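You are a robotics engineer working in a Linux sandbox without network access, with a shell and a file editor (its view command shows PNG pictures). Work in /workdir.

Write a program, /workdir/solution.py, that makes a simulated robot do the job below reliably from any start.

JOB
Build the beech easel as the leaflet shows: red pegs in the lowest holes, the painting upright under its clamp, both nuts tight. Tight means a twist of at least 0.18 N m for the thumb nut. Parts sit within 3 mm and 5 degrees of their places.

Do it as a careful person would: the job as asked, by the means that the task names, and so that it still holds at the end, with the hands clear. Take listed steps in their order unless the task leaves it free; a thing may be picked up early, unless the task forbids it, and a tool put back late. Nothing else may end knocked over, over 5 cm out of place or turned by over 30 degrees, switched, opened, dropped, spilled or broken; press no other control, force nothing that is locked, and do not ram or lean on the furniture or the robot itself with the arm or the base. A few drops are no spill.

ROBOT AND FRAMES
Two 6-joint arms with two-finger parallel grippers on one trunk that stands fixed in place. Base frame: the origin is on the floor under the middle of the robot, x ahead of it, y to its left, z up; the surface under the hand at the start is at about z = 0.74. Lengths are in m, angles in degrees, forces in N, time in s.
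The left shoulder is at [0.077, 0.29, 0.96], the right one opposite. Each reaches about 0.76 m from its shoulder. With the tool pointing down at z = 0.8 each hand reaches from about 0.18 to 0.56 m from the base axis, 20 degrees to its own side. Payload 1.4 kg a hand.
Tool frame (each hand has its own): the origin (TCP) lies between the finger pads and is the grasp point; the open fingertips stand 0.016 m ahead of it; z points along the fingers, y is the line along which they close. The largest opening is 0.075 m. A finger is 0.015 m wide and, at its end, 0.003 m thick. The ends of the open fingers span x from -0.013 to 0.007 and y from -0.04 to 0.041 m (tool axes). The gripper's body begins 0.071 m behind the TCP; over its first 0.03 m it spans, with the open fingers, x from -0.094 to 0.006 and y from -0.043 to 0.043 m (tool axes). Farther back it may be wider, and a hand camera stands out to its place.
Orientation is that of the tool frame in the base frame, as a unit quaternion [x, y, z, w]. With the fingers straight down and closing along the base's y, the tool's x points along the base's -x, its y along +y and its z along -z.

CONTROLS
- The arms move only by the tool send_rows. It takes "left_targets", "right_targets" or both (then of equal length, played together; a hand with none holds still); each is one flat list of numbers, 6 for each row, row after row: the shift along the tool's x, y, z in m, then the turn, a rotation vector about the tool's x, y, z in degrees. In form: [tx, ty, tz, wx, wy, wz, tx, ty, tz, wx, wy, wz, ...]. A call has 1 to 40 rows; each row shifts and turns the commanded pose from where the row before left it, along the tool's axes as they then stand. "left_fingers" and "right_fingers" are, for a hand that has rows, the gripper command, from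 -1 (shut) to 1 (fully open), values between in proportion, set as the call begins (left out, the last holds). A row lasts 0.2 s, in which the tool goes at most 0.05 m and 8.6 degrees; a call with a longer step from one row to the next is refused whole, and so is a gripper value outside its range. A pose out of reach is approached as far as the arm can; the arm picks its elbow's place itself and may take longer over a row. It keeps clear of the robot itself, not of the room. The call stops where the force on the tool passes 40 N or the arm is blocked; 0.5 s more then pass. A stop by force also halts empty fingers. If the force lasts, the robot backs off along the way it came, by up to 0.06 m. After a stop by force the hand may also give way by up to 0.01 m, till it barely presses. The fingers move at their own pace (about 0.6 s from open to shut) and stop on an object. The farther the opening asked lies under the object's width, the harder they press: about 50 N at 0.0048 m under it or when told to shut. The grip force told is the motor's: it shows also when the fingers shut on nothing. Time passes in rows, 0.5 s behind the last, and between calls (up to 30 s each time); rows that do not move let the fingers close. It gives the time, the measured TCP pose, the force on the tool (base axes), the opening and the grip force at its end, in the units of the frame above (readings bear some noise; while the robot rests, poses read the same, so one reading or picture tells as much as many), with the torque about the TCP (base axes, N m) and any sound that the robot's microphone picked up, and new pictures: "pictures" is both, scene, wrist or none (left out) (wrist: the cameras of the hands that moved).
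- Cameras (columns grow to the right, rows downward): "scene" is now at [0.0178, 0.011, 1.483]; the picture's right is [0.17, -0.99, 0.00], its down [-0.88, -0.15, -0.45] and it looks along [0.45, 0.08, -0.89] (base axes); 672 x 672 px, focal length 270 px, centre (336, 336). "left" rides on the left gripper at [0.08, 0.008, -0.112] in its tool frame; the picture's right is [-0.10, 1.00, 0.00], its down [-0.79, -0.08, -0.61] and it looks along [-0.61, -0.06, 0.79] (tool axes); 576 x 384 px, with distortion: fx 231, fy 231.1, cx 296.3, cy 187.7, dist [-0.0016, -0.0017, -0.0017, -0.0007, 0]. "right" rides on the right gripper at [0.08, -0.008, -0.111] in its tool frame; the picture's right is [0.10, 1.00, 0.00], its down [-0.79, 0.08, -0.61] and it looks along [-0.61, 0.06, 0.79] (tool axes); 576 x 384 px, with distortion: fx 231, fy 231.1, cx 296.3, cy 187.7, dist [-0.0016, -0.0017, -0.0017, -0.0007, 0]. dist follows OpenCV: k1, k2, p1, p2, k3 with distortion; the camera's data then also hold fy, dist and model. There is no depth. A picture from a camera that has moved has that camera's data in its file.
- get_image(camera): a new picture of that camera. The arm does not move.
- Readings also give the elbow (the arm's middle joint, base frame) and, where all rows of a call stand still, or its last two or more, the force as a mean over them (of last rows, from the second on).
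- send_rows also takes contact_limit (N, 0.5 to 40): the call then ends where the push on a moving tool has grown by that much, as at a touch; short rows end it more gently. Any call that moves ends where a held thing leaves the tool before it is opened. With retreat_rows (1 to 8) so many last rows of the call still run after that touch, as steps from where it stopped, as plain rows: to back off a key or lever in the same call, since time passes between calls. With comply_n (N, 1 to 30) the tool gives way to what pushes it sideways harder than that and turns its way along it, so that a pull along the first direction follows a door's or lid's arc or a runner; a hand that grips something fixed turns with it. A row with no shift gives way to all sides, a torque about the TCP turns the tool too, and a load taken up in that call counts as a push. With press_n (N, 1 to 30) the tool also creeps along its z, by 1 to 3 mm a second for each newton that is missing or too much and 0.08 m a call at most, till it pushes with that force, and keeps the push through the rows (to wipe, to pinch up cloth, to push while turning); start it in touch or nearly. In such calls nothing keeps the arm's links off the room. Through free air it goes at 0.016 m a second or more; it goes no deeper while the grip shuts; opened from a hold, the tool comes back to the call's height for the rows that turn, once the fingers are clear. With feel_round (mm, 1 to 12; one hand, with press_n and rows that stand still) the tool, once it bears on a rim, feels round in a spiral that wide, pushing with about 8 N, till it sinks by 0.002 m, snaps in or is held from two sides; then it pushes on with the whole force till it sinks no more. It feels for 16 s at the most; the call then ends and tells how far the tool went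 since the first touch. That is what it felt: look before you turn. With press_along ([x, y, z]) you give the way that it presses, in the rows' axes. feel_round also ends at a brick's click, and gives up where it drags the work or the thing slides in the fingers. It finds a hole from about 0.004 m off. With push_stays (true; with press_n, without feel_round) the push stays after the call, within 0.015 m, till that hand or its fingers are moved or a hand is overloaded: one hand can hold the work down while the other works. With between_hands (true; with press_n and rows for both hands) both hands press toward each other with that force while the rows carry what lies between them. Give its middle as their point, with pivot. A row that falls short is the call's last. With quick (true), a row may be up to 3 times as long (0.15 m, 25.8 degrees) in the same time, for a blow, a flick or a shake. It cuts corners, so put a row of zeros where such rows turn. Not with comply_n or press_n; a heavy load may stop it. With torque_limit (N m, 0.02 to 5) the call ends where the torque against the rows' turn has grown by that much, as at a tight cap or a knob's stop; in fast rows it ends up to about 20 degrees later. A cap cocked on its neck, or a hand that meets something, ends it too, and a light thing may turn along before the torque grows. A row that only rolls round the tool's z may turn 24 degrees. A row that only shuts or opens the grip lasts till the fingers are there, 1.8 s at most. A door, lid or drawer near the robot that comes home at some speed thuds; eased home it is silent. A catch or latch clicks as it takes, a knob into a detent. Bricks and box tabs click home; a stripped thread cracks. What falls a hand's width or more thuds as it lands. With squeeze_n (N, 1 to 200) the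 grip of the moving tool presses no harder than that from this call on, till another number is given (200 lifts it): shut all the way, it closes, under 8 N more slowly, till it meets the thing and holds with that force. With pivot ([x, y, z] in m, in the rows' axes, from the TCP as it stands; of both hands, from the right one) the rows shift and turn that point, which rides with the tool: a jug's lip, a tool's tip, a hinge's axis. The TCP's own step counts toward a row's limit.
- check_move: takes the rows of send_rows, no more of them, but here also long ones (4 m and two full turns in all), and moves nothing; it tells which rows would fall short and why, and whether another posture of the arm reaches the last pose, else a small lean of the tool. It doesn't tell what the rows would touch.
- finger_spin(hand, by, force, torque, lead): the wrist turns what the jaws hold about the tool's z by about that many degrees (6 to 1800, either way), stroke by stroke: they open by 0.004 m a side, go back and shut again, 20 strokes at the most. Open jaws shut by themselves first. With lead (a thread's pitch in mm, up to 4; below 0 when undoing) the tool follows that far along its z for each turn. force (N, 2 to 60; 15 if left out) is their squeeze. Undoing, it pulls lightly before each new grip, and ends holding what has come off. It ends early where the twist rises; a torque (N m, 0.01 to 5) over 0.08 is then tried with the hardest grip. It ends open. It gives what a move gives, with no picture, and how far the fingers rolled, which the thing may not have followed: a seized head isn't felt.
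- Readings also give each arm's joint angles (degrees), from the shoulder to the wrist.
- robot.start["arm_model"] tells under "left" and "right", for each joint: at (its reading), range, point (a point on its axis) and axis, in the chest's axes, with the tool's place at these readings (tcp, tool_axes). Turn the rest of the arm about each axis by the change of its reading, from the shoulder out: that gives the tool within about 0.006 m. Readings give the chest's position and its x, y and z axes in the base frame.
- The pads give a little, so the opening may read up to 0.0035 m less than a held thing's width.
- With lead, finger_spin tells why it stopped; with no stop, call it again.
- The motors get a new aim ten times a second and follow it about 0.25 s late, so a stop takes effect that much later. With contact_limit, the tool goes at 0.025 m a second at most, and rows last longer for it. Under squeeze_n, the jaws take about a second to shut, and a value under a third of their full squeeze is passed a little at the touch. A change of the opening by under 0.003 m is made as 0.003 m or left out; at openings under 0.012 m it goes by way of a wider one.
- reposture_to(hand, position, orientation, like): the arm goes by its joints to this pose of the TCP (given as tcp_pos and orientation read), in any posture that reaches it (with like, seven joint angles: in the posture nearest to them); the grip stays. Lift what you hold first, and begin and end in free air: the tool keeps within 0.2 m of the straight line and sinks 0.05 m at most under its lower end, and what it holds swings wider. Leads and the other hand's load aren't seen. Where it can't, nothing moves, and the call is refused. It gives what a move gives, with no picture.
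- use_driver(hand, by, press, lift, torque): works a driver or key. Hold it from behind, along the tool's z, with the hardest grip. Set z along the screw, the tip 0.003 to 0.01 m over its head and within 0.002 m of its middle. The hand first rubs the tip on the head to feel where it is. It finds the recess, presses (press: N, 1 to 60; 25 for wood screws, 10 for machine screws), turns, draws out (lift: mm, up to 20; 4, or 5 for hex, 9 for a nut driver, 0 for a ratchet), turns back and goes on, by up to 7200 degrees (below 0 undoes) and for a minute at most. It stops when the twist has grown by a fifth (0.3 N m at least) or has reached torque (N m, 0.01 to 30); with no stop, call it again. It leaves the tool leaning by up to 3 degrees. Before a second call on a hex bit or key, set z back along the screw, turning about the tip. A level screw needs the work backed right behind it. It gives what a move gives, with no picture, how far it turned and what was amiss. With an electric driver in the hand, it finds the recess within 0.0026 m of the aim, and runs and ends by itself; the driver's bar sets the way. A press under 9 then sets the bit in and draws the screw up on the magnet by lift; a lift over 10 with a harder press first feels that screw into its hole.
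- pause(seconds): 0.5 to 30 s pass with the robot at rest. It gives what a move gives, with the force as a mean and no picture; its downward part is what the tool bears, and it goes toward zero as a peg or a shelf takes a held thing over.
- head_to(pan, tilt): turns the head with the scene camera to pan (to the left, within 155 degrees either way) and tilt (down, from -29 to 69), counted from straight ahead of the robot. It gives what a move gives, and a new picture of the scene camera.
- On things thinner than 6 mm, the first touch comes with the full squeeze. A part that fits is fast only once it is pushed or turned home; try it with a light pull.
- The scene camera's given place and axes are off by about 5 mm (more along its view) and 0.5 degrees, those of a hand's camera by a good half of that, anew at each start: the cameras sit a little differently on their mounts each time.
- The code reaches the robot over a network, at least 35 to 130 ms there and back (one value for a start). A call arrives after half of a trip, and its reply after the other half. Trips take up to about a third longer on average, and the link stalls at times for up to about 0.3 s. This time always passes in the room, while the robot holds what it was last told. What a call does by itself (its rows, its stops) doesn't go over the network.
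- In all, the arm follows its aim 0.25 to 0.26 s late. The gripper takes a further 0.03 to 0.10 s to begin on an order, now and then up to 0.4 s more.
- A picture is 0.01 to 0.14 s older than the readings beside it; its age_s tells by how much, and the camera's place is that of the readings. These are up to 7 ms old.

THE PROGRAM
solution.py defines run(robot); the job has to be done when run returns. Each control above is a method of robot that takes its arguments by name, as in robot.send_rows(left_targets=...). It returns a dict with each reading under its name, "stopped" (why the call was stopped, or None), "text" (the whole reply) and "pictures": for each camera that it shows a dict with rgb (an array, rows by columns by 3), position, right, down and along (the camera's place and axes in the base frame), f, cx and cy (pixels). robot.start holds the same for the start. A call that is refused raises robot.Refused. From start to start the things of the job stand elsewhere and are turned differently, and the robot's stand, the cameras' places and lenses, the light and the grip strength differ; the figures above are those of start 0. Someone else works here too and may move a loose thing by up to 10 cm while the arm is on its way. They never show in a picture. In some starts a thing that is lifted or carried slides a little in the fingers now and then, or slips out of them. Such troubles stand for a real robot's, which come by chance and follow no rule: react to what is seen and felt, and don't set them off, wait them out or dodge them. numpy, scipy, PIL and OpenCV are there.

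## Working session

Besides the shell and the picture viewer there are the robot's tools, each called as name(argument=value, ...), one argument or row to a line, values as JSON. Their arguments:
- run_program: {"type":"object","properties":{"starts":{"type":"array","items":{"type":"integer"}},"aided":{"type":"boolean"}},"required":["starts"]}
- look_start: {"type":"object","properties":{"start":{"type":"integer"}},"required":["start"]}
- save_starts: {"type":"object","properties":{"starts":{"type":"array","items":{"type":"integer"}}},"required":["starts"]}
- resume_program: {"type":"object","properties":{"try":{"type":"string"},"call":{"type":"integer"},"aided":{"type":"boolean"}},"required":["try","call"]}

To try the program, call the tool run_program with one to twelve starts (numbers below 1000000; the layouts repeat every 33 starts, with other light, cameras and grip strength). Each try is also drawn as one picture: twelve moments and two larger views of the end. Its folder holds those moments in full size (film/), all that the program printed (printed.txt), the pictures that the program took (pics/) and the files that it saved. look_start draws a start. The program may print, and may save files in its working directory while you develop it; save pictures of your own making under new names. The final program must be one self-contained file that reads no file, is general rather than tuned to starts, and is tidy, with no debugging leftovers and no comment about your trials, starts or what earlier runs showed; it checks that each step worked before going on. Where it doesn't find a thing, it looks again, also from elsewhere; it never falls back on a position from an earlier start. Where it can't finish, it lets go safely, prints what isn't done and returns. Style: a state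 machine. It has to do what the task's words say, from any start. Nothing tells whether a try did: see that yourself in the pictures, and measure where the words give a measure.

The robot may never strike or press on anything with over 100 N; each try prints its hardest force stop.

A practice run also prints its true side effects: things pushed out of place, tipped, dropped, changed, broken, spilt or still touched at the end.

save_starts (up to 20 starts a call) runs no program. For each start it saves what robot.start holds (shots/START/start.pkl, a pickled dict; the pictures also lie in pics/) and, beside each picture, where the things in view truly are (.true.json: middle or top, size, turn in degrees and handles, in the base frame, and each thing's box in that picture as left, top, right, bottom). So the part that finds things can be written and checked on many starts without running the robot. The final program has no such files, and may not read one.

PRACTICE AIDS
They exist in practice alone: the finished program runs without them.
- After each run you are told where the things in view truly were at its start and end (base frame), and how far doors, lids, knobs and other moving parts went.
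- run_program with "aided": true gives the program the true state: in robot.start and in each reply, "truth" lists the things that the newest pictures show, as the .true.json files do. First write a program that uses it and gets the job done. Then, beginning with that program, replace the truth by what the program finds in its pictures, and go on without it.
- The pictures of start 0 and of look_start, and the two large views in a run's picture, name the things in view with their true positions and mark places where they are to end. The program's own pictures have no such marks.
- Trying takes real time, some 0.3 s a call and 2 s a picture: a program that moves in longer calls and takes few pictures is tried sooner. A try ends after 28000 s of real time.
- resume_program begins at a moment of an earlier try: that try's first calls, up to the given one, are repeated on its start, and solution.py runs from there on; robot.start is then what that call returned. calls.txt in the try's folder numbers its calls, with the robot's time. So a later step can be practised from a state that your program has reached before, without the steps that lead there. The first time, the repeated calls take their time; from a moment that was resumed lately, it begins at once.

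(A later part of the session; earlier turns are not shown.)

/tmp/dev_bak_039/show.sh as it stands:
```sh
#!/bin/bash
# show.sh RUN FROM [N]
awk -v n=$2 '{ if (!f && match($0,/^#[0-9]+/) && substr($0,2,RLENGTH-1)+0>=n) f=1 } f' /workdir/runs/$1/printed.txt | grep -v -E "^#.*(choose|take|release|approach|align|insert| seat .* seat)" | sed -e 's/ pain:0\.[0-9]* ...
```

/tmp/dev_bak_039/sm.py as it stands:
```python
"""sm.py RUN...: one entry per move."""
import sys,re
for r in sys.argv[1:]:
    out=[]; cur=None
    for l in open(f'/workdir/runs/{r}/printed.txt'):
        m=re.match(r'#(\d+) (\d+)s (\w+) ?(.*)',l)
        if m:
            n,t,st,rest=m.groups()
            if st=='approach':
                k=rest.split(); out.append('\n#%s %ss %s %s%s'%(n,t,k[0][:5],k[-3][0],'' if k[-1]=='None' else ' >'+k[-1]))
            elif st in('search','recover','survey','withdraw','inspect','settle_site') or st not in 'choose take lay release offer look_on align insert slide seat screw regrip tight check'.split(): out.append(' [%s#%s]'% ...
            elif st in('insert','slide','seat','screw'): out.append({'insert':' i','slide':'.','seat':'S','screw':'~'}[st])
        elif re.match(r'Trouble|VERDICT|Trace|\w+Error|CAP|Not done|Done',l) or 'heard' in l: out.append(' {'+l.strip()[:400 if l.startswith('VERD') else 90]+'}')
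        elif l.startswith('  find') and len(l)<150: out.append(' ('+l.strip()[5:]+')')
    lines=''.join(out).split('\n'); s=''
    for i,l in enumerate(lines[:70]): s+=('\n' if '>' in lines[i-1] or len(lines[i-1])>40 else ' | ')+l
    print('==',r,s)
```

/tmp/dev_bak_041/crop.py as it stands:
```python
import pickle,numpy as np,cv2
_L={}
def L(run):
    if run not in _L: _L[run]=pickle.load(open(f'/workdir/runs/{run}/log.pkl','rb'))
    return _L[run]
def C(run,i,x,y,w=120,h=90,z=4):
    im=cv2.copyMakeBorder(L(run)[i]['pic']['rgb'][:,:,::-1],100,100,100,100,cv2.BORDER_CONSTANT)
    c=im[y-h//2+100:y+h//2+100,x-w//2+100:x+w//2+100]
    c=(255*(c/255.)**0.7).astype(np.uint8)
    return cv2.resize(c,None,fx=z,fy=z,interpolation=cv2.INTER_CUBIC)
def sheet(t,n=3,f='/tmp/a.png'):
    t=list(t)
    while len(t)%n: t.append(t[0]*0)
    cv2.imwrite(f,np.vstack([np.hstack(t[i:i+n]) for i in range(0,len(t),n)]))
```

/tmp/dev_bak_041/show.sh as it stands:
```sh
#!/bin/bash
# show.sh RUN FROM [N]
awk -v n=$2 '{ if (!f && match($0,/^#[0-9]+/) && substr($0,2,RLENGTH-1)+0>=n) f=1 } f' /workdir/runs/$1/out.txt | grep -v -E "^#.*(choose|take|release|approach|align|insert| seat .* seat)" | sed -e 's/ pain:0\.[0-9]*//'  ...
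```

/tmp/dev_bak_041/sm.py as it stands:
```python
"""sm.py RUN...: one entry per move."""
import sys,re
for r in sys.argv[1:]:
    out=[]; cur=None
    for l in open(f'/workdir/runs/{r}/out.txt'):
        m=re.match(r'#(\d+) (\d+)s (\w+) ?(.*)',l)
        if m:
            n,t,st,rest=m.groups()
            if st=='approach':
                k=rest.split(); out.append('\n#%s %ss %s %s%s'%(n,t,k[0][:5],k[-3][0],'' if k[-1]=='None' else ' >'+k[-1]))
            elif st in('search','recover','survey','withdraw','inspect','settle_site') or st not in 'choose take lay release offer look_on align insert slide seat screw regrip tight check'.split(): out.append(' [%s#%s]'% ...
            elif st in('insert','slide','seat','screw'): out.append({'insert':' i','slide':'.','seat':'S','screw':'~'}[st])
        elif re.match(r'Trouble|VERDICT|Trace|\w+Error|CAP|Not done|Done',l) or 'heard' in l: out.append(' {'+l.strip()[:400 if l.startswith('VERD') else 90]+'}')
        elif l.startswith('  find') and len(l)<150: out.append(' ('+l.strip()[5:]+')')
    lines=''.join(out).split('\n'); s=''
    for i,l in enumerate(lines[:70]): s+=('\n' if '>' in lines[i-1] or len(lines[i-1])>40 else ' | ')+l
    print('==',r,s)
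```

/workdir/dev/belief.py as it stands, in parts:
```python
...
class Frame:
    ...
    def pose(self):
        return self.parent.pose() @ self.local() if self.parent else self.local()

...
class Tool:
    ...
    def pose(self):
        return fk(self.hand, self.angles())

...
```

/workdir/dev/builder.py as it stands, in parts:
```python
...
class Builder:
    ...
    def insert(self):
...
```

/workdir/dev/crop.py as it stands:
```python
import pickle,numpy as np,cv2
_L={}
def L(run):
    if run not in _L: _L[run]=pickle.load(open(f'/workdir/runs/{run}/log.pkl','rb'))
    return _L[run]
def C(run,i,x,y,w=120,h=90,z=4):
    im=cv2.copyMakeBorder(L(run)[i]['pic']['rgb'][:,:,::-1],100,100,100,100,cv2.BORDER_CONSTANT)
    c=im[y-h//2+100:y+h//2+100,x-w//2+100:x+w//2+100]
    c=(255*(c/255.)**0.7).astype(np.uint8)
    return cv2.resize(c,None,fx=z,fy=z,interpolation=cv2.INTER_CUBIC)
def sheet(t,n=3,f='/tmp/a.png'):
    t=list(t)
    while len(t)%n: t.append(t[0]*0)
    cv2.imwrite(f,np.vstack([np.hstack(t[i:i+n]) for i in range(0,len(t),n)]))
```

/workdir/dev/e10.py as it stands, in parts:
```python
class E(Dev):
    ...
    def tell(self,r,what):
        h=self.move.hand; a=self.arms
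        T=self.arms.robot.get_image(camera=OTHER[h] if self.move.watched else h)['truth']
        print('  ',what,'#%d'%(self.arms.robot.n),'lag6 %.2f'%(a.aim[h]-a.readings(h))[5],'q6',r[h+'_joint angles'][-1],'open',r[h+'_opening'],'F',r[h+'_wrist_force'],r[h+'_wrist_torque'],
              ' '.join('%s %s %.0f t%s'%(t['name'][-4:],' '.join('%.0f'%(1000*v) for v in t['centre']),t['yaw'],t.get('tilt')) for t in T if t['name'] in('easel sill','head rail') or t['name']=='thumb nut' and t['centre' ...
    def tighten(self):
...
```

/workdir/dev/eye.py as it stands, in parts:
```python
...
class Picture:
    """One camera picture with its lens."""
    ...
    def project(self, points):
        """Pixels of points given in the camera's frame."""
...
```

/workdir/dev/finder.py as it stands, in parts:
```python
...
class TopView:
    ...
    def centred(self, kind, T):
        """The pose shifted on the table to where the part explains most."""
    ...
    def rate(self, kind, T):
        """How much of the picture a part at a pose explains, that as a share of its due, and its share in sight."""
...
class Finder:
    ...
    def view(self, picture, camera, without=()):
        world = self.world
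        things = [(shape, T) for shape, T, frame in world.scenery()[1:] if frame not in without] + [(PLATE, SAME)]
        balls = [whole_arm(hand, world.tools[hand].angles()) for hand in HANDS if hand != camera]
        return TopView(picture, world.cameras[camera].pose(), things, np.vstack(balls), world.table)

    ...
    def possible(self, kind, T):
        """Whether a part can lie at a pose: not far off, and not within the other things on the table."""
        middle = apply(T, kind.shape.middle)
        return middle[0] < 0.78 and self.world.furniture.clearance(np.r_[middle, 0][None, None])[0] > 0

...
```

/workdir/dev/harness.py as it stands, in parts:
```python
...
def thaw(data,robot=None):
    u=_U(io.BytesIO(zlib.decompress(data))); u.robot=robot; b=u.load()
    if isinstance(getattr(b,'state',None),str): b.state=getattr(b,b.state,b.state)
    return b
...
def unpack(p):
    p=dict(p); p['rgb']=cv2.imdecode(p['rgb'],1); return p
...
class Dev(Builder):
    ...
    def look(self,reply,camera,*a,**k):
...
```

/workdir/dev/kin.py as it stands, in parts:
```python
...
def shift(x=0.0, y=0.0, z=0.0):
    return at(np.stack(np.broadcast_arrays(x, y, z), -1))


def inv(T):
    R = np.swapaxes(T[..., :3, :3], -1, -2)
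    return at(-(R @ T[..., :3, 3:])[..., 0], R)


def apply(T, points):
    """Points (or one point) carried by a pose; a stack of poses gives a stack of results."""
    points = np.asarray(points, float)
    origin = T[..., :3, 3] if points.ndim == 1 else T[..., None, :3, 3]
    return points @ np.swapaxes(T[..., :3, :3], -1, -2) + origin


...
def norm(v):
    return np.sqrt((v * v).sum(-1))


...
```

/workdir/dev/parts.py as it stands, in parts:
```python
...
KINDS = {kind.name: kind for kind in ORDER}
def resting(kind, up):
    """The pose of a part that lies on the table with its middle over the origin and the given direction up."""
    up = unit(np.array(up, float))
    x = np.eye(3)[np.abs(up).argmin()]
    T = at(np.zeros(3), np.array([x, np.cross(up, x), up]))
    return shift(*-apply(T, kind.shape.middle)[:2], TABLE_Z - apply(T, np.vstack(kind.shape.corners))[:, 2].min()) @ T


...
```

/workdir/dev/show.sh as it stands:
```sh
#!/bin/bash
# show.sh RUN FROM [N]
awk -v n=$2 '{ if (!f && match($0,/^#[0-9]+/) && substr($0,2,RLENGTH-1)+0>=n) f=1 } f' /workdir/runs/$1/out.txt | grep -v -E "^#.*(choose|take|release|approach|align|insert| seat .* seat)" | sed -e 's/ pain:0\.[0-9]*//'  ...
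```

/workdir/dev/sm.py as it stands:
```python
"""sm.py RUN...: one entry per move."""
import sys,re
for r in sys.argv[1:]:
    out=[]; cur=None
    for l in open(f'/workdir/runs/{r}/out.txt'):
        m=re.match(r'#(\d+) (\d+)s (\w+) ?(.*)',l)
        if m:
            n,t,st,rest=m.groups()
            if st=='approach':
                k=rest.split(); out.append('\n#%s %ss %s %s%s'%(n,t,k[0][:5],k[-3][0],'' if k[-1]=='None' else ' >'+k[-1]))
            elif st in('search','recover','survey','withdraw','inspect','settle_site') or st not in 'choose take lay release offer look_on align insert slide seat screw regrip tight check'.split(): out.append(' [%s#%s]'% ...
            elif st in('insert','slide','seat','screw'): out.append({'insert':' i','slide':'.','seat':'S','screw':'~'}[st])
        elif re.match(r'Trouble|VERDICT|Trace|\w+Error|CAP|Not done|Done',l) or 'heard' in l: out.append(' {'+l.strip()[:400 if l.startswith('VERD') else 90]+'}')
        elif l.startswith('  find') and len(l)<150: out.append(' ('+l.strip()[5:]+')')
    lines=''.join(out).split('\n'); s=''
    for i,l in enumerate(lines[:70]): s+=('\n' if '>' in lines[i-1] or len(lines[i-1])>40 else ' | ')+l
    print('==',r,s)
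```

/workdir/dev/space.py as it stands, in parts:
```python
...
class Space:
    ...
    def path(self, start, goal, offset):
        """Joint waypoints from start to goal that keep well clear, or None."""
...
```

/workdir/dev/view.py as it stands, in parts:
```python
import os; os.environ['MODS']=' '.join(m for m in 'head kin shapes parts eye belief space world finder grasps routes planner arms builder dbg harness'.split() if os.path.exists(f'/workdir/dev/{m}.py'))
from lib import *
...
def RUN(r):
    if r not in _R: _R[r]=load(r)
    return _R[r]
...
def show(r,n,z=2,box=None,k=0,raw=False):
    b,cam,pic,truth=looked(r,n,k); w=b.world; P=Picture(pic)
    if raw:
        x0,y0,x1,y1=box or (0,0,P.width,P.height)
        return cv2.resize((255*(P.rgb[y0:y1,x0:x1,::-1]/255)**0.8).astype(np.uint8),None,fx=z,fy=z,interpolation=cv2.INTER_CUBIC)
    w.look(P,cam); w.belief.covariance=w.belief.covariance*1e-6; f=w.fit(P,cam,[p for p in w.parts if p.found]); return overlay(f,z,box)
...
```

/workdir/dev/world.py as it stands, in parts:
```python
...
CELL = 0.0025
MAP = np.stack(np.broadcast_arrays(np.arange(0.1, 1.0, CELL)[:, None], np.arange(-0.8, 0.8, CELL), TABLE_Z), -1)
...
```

```bash
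cd /workdir; for s in 22 16 19; do python3 dev/sm.py 044_start$s | cut -c1-600 | tail -7; done; dev/show.sh 044_start16 330 60 | tail -45
```

```text
#403 1006s peg l | #415 1040s peg r >0 i.S
#448 1133s peg l | #460 1165s peg l >1 i.S
#494 1257s ledge r | #507 1298s ledge l >0 i i........S
#568 1438s paint l | #580 1473s paint r >0 i [withdraw#602] i [withdraw#613] i [withdraw#625] i.S
#645 1600s clamp r | #659 1636s clamp r >0 i i...S
#696 1730s head l | #708 1767s head r >0 i.S
#731 1830s nut r >0 i~~~~~~~~~~~~ [search#870] (scene nut:LOST) (right nut:LOST) (right nut:LOST) (right nut:LOST) (right nut:LOST) (right nut:LOST) (right nut:LOST) (left nut:LOST) (left nut:LOST) (left nut:LOST) (left nut:LOST) (left nut:LOST) (left nut:LOST) (left nut:LOST) (left nut:LOST) {Trouble: the nut is not to be seen.} [recover#889] [search#892] (scene nut:LOST) (right nut:LOST) (right nut:LOST) (right nut:LOST) (right nut:LOST) (right nut:LOST) (right nut:LOST) (left nut:LOST) (left nut:LOST) (left nut:0.87@[ 0.27 -0.17] up[ 0  0 -1]) {Trouble: no way to take the nut.} [recover#903
 [survey#0] (scene foot:0.97@[0.45 0.02] up[0 0 1] upri:0.94@[0.4  0.14] up[ 0 -1  0] peg:0.95@[0.22 0.15] up[0 0 1] nut:LOST) (scene nut:LOST) [search#5] (left nut:LOST) (right nut:LOST) (left nut:LOST) (right nut:LOST) (left nut:LOST) (right nut:LOST) (left nut:LOST) (right nut:LOST) (left nut:LOST) (right nut:LOST) (left nut:LOST) (right nut:LOST) (left nut:LOST) (right nut:LOST) (left nut:LOST) (right nut:LOST) {Trouble: the nut is not to be seen.} [recover#36] [search#36] (left nut:LOST) (right nut:LOST) (left nut:LOST) (right nut:LOST) (left nut:0.86@[ 0.18 -0.06] up[0 1 0]) [settle_site
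#48 260s foot r | #61 317s ledge r | #73 348s nut r | #84 382s sill r >0 [search#95] (scene nut:LOST) (right nut:LOST) (right nut:LOST) (left nut:LOST) (left nut:LOST) (right nut:LOST) (right nut:LOST) (right nut:LOST) (left nut:LOST) (left nut:0.86@[0.39 0.02] up[0 0 1])
#110 492s foot r >1 i i.S
#154 598s foot r >0 i i i.S
#208 711s dippe r | #219 738s dippe r >0 i i i.S [search#279] (scene nut:0.86@[0.44 0.16] up[0 0 1])
#282 864s uprig l | #295 916s uprig r >1 i.S
#330 1027s uprig l (left nut:LOST) (left nut:LOST) [search#332] (scene nut:LOST) (left nut:LOST) (left nut:LOST) (left nut:LOST) (right nut:LOST) (left nut:LOST) (left nut:LOST) (left nut:LOST) (right nut:LOST) (left nut:LOST) (right nut:LOST) (left nut:LOST) (right nut:LOST) (right nut:LOST) (right nut:LOST) (right nut:LOST) {Trouble: the nut is not to be seen.} [recover#356] [search#359] (scene nut:LOST) (left nut:LOST) (left nut:LOST) (left nut:LOST) (right nut:LOST) (left nut:LOST) (left nut:LOST) (left nut:LOST) (right nut:LOST) (left nut:LOST) (right nut:LOST) (left nut:LOST) (right nut:
#79 240s foot r >1 i i i.S
#134 348s foot l | #149 400s foot r >0 i i i i [withdraw#213] i i i i.S
#276 614s dippe r | #287 639s dippe r >0 i i i.S
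#351 767s uprig l | #363 805s uprig r >0 i.S
#397 903s uprig l | #413 957s uprig r >1 i [withdraw#439] i.S
#463 1095s peg r >0 i.S
#494 1183s peg r | #506 1214s peg r | #518 1245s peg r | #529 1267s peg r | #540 1289s peg r {Trouble: no way to take the peg.} [recover#551] [search#551] {Trouble: no way to take the peg.} [recover#554] [search#554] {Trouble: no way to take the peg.} [recover#555] [search#555] {Trouble: no way to take the peg.} [recover#556] [search#556] {Trouble: no way to take the peg.} [recover#557] [search#557] {Trouble: no way to take the peg.} {VERDICT foot 1,0,0 | foot 1,0,0 | dipp 2,1,0 t2 | upri 1,1,-1 | upri 0,1,-1 | peg 1,-4,0}
  eye2#339 upri:0.90 err [ 1.   0.1 -0.2] sill [-12.  -4.   0.]
  find right nut:LOST
  look#341 upri:0.82 err [ 1.1  0.1 -0.2] sill [-12.  -4.   0.]
  find left nut:LOST
  look#342 upri:0.90 err [ 1.1  0.1 -0.2] sill [-12.  -4.   0.]
  find left nut:LOST
  look#343 upri:0.82 err [ 1.1  0.1 -0.2] sill [-12.  -4.   0.]
  find left nut:LOST
  eye2#345 upri:0.76 err [ 1.   0.1 -0.2] sill [-12.  -4.   0.]
  find right nut:LOST
  look#347 upri:0.94 err [ 1.   0.1 -0.2] sill [-12.  -4.   0.]
  find left nut:LOST
  eye2#349 upri:0.87 err [ 1.   0.  -0.2] sill [-12.  -4.   0.]
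  find right nut:LOST
  look#351  err [ 1.   0.  -0.2] sill [-12.  -4.   0.]
  find left nut:LOST
  eye2#353  err [ 1.   0.  -0.2] sill [-12.  -4.   0.]
  find right nut:LOST
  eye2#354  err [ 1.   0.  -0.2] sill [-12.  -4.   0.]
  find right nut:LOST
  eye2#355  err [ 1.1  0.  -0.2] sill [-12.  -4.   0.]
  find right nut:LOST
  eye2#356  err [ 1.1  0.  -0.2] sill [-12.  -4.   0.]
  find right nut:LOST
Trouble: the nut is not to be seen.
#356 1159s recover upright left seat None
#359 1165s search 
  look#360  
  find scene nut:LOST
  look#361  
  find left nut:LOST
  look#362  
  find left nut:LOST
  look#363  
  find left nut:LOST
  look#365  
  find right nut:LOST
  look#367  
  find left nut:LOST
  look#368  
  find left nut:LOST
  look#369  
  find left nut:LOST
  look#371  
  find right nut:LOST
```

```bash
cd /workdir/dev; cat > /tmp/t.py <<'EOF'
import sys; sys.path.insert(0,'/workdir/dev')
from view import *
T=[]
for r,P0,lo,hi in (('044_start16',[0.188,-0.077,0.749],0,48),('044_start22',[0.199,-0.307,0.749],869,890)):
  for n,cam,st,pic,truth in RUN(r)['looks']:
    if lo<=n<=hi and truth and any(t['name']=='thumb nut' and norm(np.subtract(t['centre'],P0))<0.01 for t in truth):
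        b=thaw(st); w=b.world; P=Picture(unpack(pic)); w.look(P,cam); v=b.finder.view(P,cam); K=KINDS['nut']
        Tn=v.centred(K,shift(P0[0],P0[1])@resting(K,(0,0,1))); i,j=((np.array(P0[:2])-MAP[0,0,:2])/CELL).astype(int)
        print(r,n,cam,np.round(v.rate(K,Tn),2),'near',v.near_table[i,j],'vis',v.visible[i,j],'table',round(w.table[i,j],3),'poss',b.finder.possible(K,Tn))
        c=P.project(apply(inv(w.cameras[cam].pose()),np.array(P0))[None])[0].astype(int); x0,y0=np.clip(c[0]-60,0,P.width-120),np.clip(c[1]-60,0,P.height-120)
        T.append(show(r,n,2,(x0,y0,x0+120,y0+120),raw=True))
sheet(T[:15],5)
EOF
python3 /tmp/t.py; grep -n "nut" ../runs/044_start22/out.txt | grep -E "find|LOST" | head -3;  sed -n '/^#7[0-9][0-9].*approach nut/,+6p' ../runs/044_start22/out.txt | head
```

```text
044_start16 5 scene [2.37 0.92 0.16] near False vis False table -0.142 poss True
044_start16 6 left [44.89  0.67  1.  ] near True vis True table -0.02 poss True
044_start16 8 right [46.55  0.68  1.  ] near True vis True table -0.02 poss True
044_start16 10 left [44.53  0.62  1.  ] near True vis True table -0.02 poss True
044_start16 12 right [0. 0. 0.] near False vis False table -0.02 poss True
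044_start16 14 left [74.82  0.71  1.  ] near True vis True table -0.02 poss True
044_start16 16 right [59.01  0.76  1.  ] near True vis True table -0.02 poss True
044_start16 18 left [0. 0. 0.] near False vis False table -0.02 poss True
044_start16 20 right [0. 0. 0.] near False vis False table -0.02 poss True
044_start16 22 left [0. 0. 0.] near False vis False table -0.02 poss True
044_start16 24 right [0. 0. 0.] near False vis False table -0.02 poss True
044_start16 26 left [0. 0. 0.] near False vis False table -0.02 poss True
044_start16 28 right [0. 0. 0.] near False vis False table -0.02 poss True
044_start16 30 left [0. 0. 0.] near False vis False table -0.02 poss True
044_start16 32 right [0. 0. 0.] near False vis False table -0.02 poss True
044_start16 34 left [0. 0. 0.] near False vis False table -0.02 poss True
044_start16 36 right [0. 0. 0.] near False vis False table -0.02 poss True
044_start16 38 left [48.63  0.7   1.  ] near True vis True table -0.02 poss True
044_start16 40 right [48.41  0.67  1.  ] near True vis True table -0.02 poss True
044_start16 42 left [37.85  0.65  0.97] near True vis True table -0.02 poss True
044_start16 44 right [0. 0. 0.] near False vis False table -0.02 poss True
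044_start16 46 left [69.42  0.78  0.96] near True vis True table -0.02 poss True
044_start16 48 scene [0. 0. 0.] near False vis False table -0.02 poss True
044_start22 869 right [9.11 0.72 0.7 ] near False vis False table 0.007 poss True
044_start22 870 left [25.12  0.89  0.59] near True vis True table 0.007 poss True
044_start22 874 scene [2.4  0.88 0.19] near False vis False table 0.007 poss True
044_start22 875 right [0. 0. 0.] near False vis False table 0.007 poss True
044_start22 876 right [0. 0. 0.] near False vis False table 0.007 poss True
044_start22 877 right [0. 0. 0.] near False vis False table 0.007 poss True
044_start22 878 right [0. 0. 0.] near False vis False table 0.007 poss True
044_start22 879 right [0. 0. 0.] near False vis False table 0.007 poss True
044_start22 880 right [0. 0. 0.] near False vis False table 0.007 poss True
044_start22 882 left [7.45 0.37 1.  ] near False vis False table 0.007 poss True
044_start22 883 left [49.22  0.73  1.  ] near True vis True table 0.007 poss True
044_start22 884 left [0. 0. 0.] near False vis False table 0.007 poss True
044_start22 885 left [0. 0. 0.] near False vis False table 0.007 poss True
044_start22 886 left [0. 0. 0.] near False vis False table 0.007 poss True
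044_start22 887 left [0. 0. 0.] near False vis False table 0.007 poss True
044_start22 888 left [0. 0. 0.] near False vis False table 0.007 poss True
044_start22 889 left [0. 0. 0.] near False vis False table 0.007 poss True
3:  find scene sill:0.95 foot:0.94 foot:LOST dipp:0.95 upri:0.95 upri:LOST peg:0.97 peg:LOST ledg:0.98 pain:0.89 clam:0.97 head:0.98 nut:0.98 nut:LOST cup:LOST
4:  find scene foot:0.98@[ 0.25 -0.21] up[0 0 1] upri:0.85@[0.44 0.13] up[ 0 -1  0] peg:0.96@[0.27 0.1 ] up[0 0 1] nut:0.97@[ 0.21 -0.3 ] up[0 0 1] cup:0.77@[ 0.38 -0.  ] up[0 0 1]
843:  find scene nut:LOST
#731 1830s approach nut right seat 0
  look#732 nut:0.74 err [-1.3 -0.2 -0.3] sill [-8.  3.  1.]
  look#733 nut:0.69 err [-1.3 -0.3 -0.3] sill [-8.  2.  1.]
#733 1839s take nut right seat 0
  settle 1.9 0.6 [-0.   0.5  0.1  0.1 -0.1 -0. ]
  settle 4.3 1.0 [-0.2  0.9 -0.5 -0.1  0.  -0.1]
  look#738 nut:0.78 err [-2.  -1.5 -1.3] sill [-8.  2.  1.]
```

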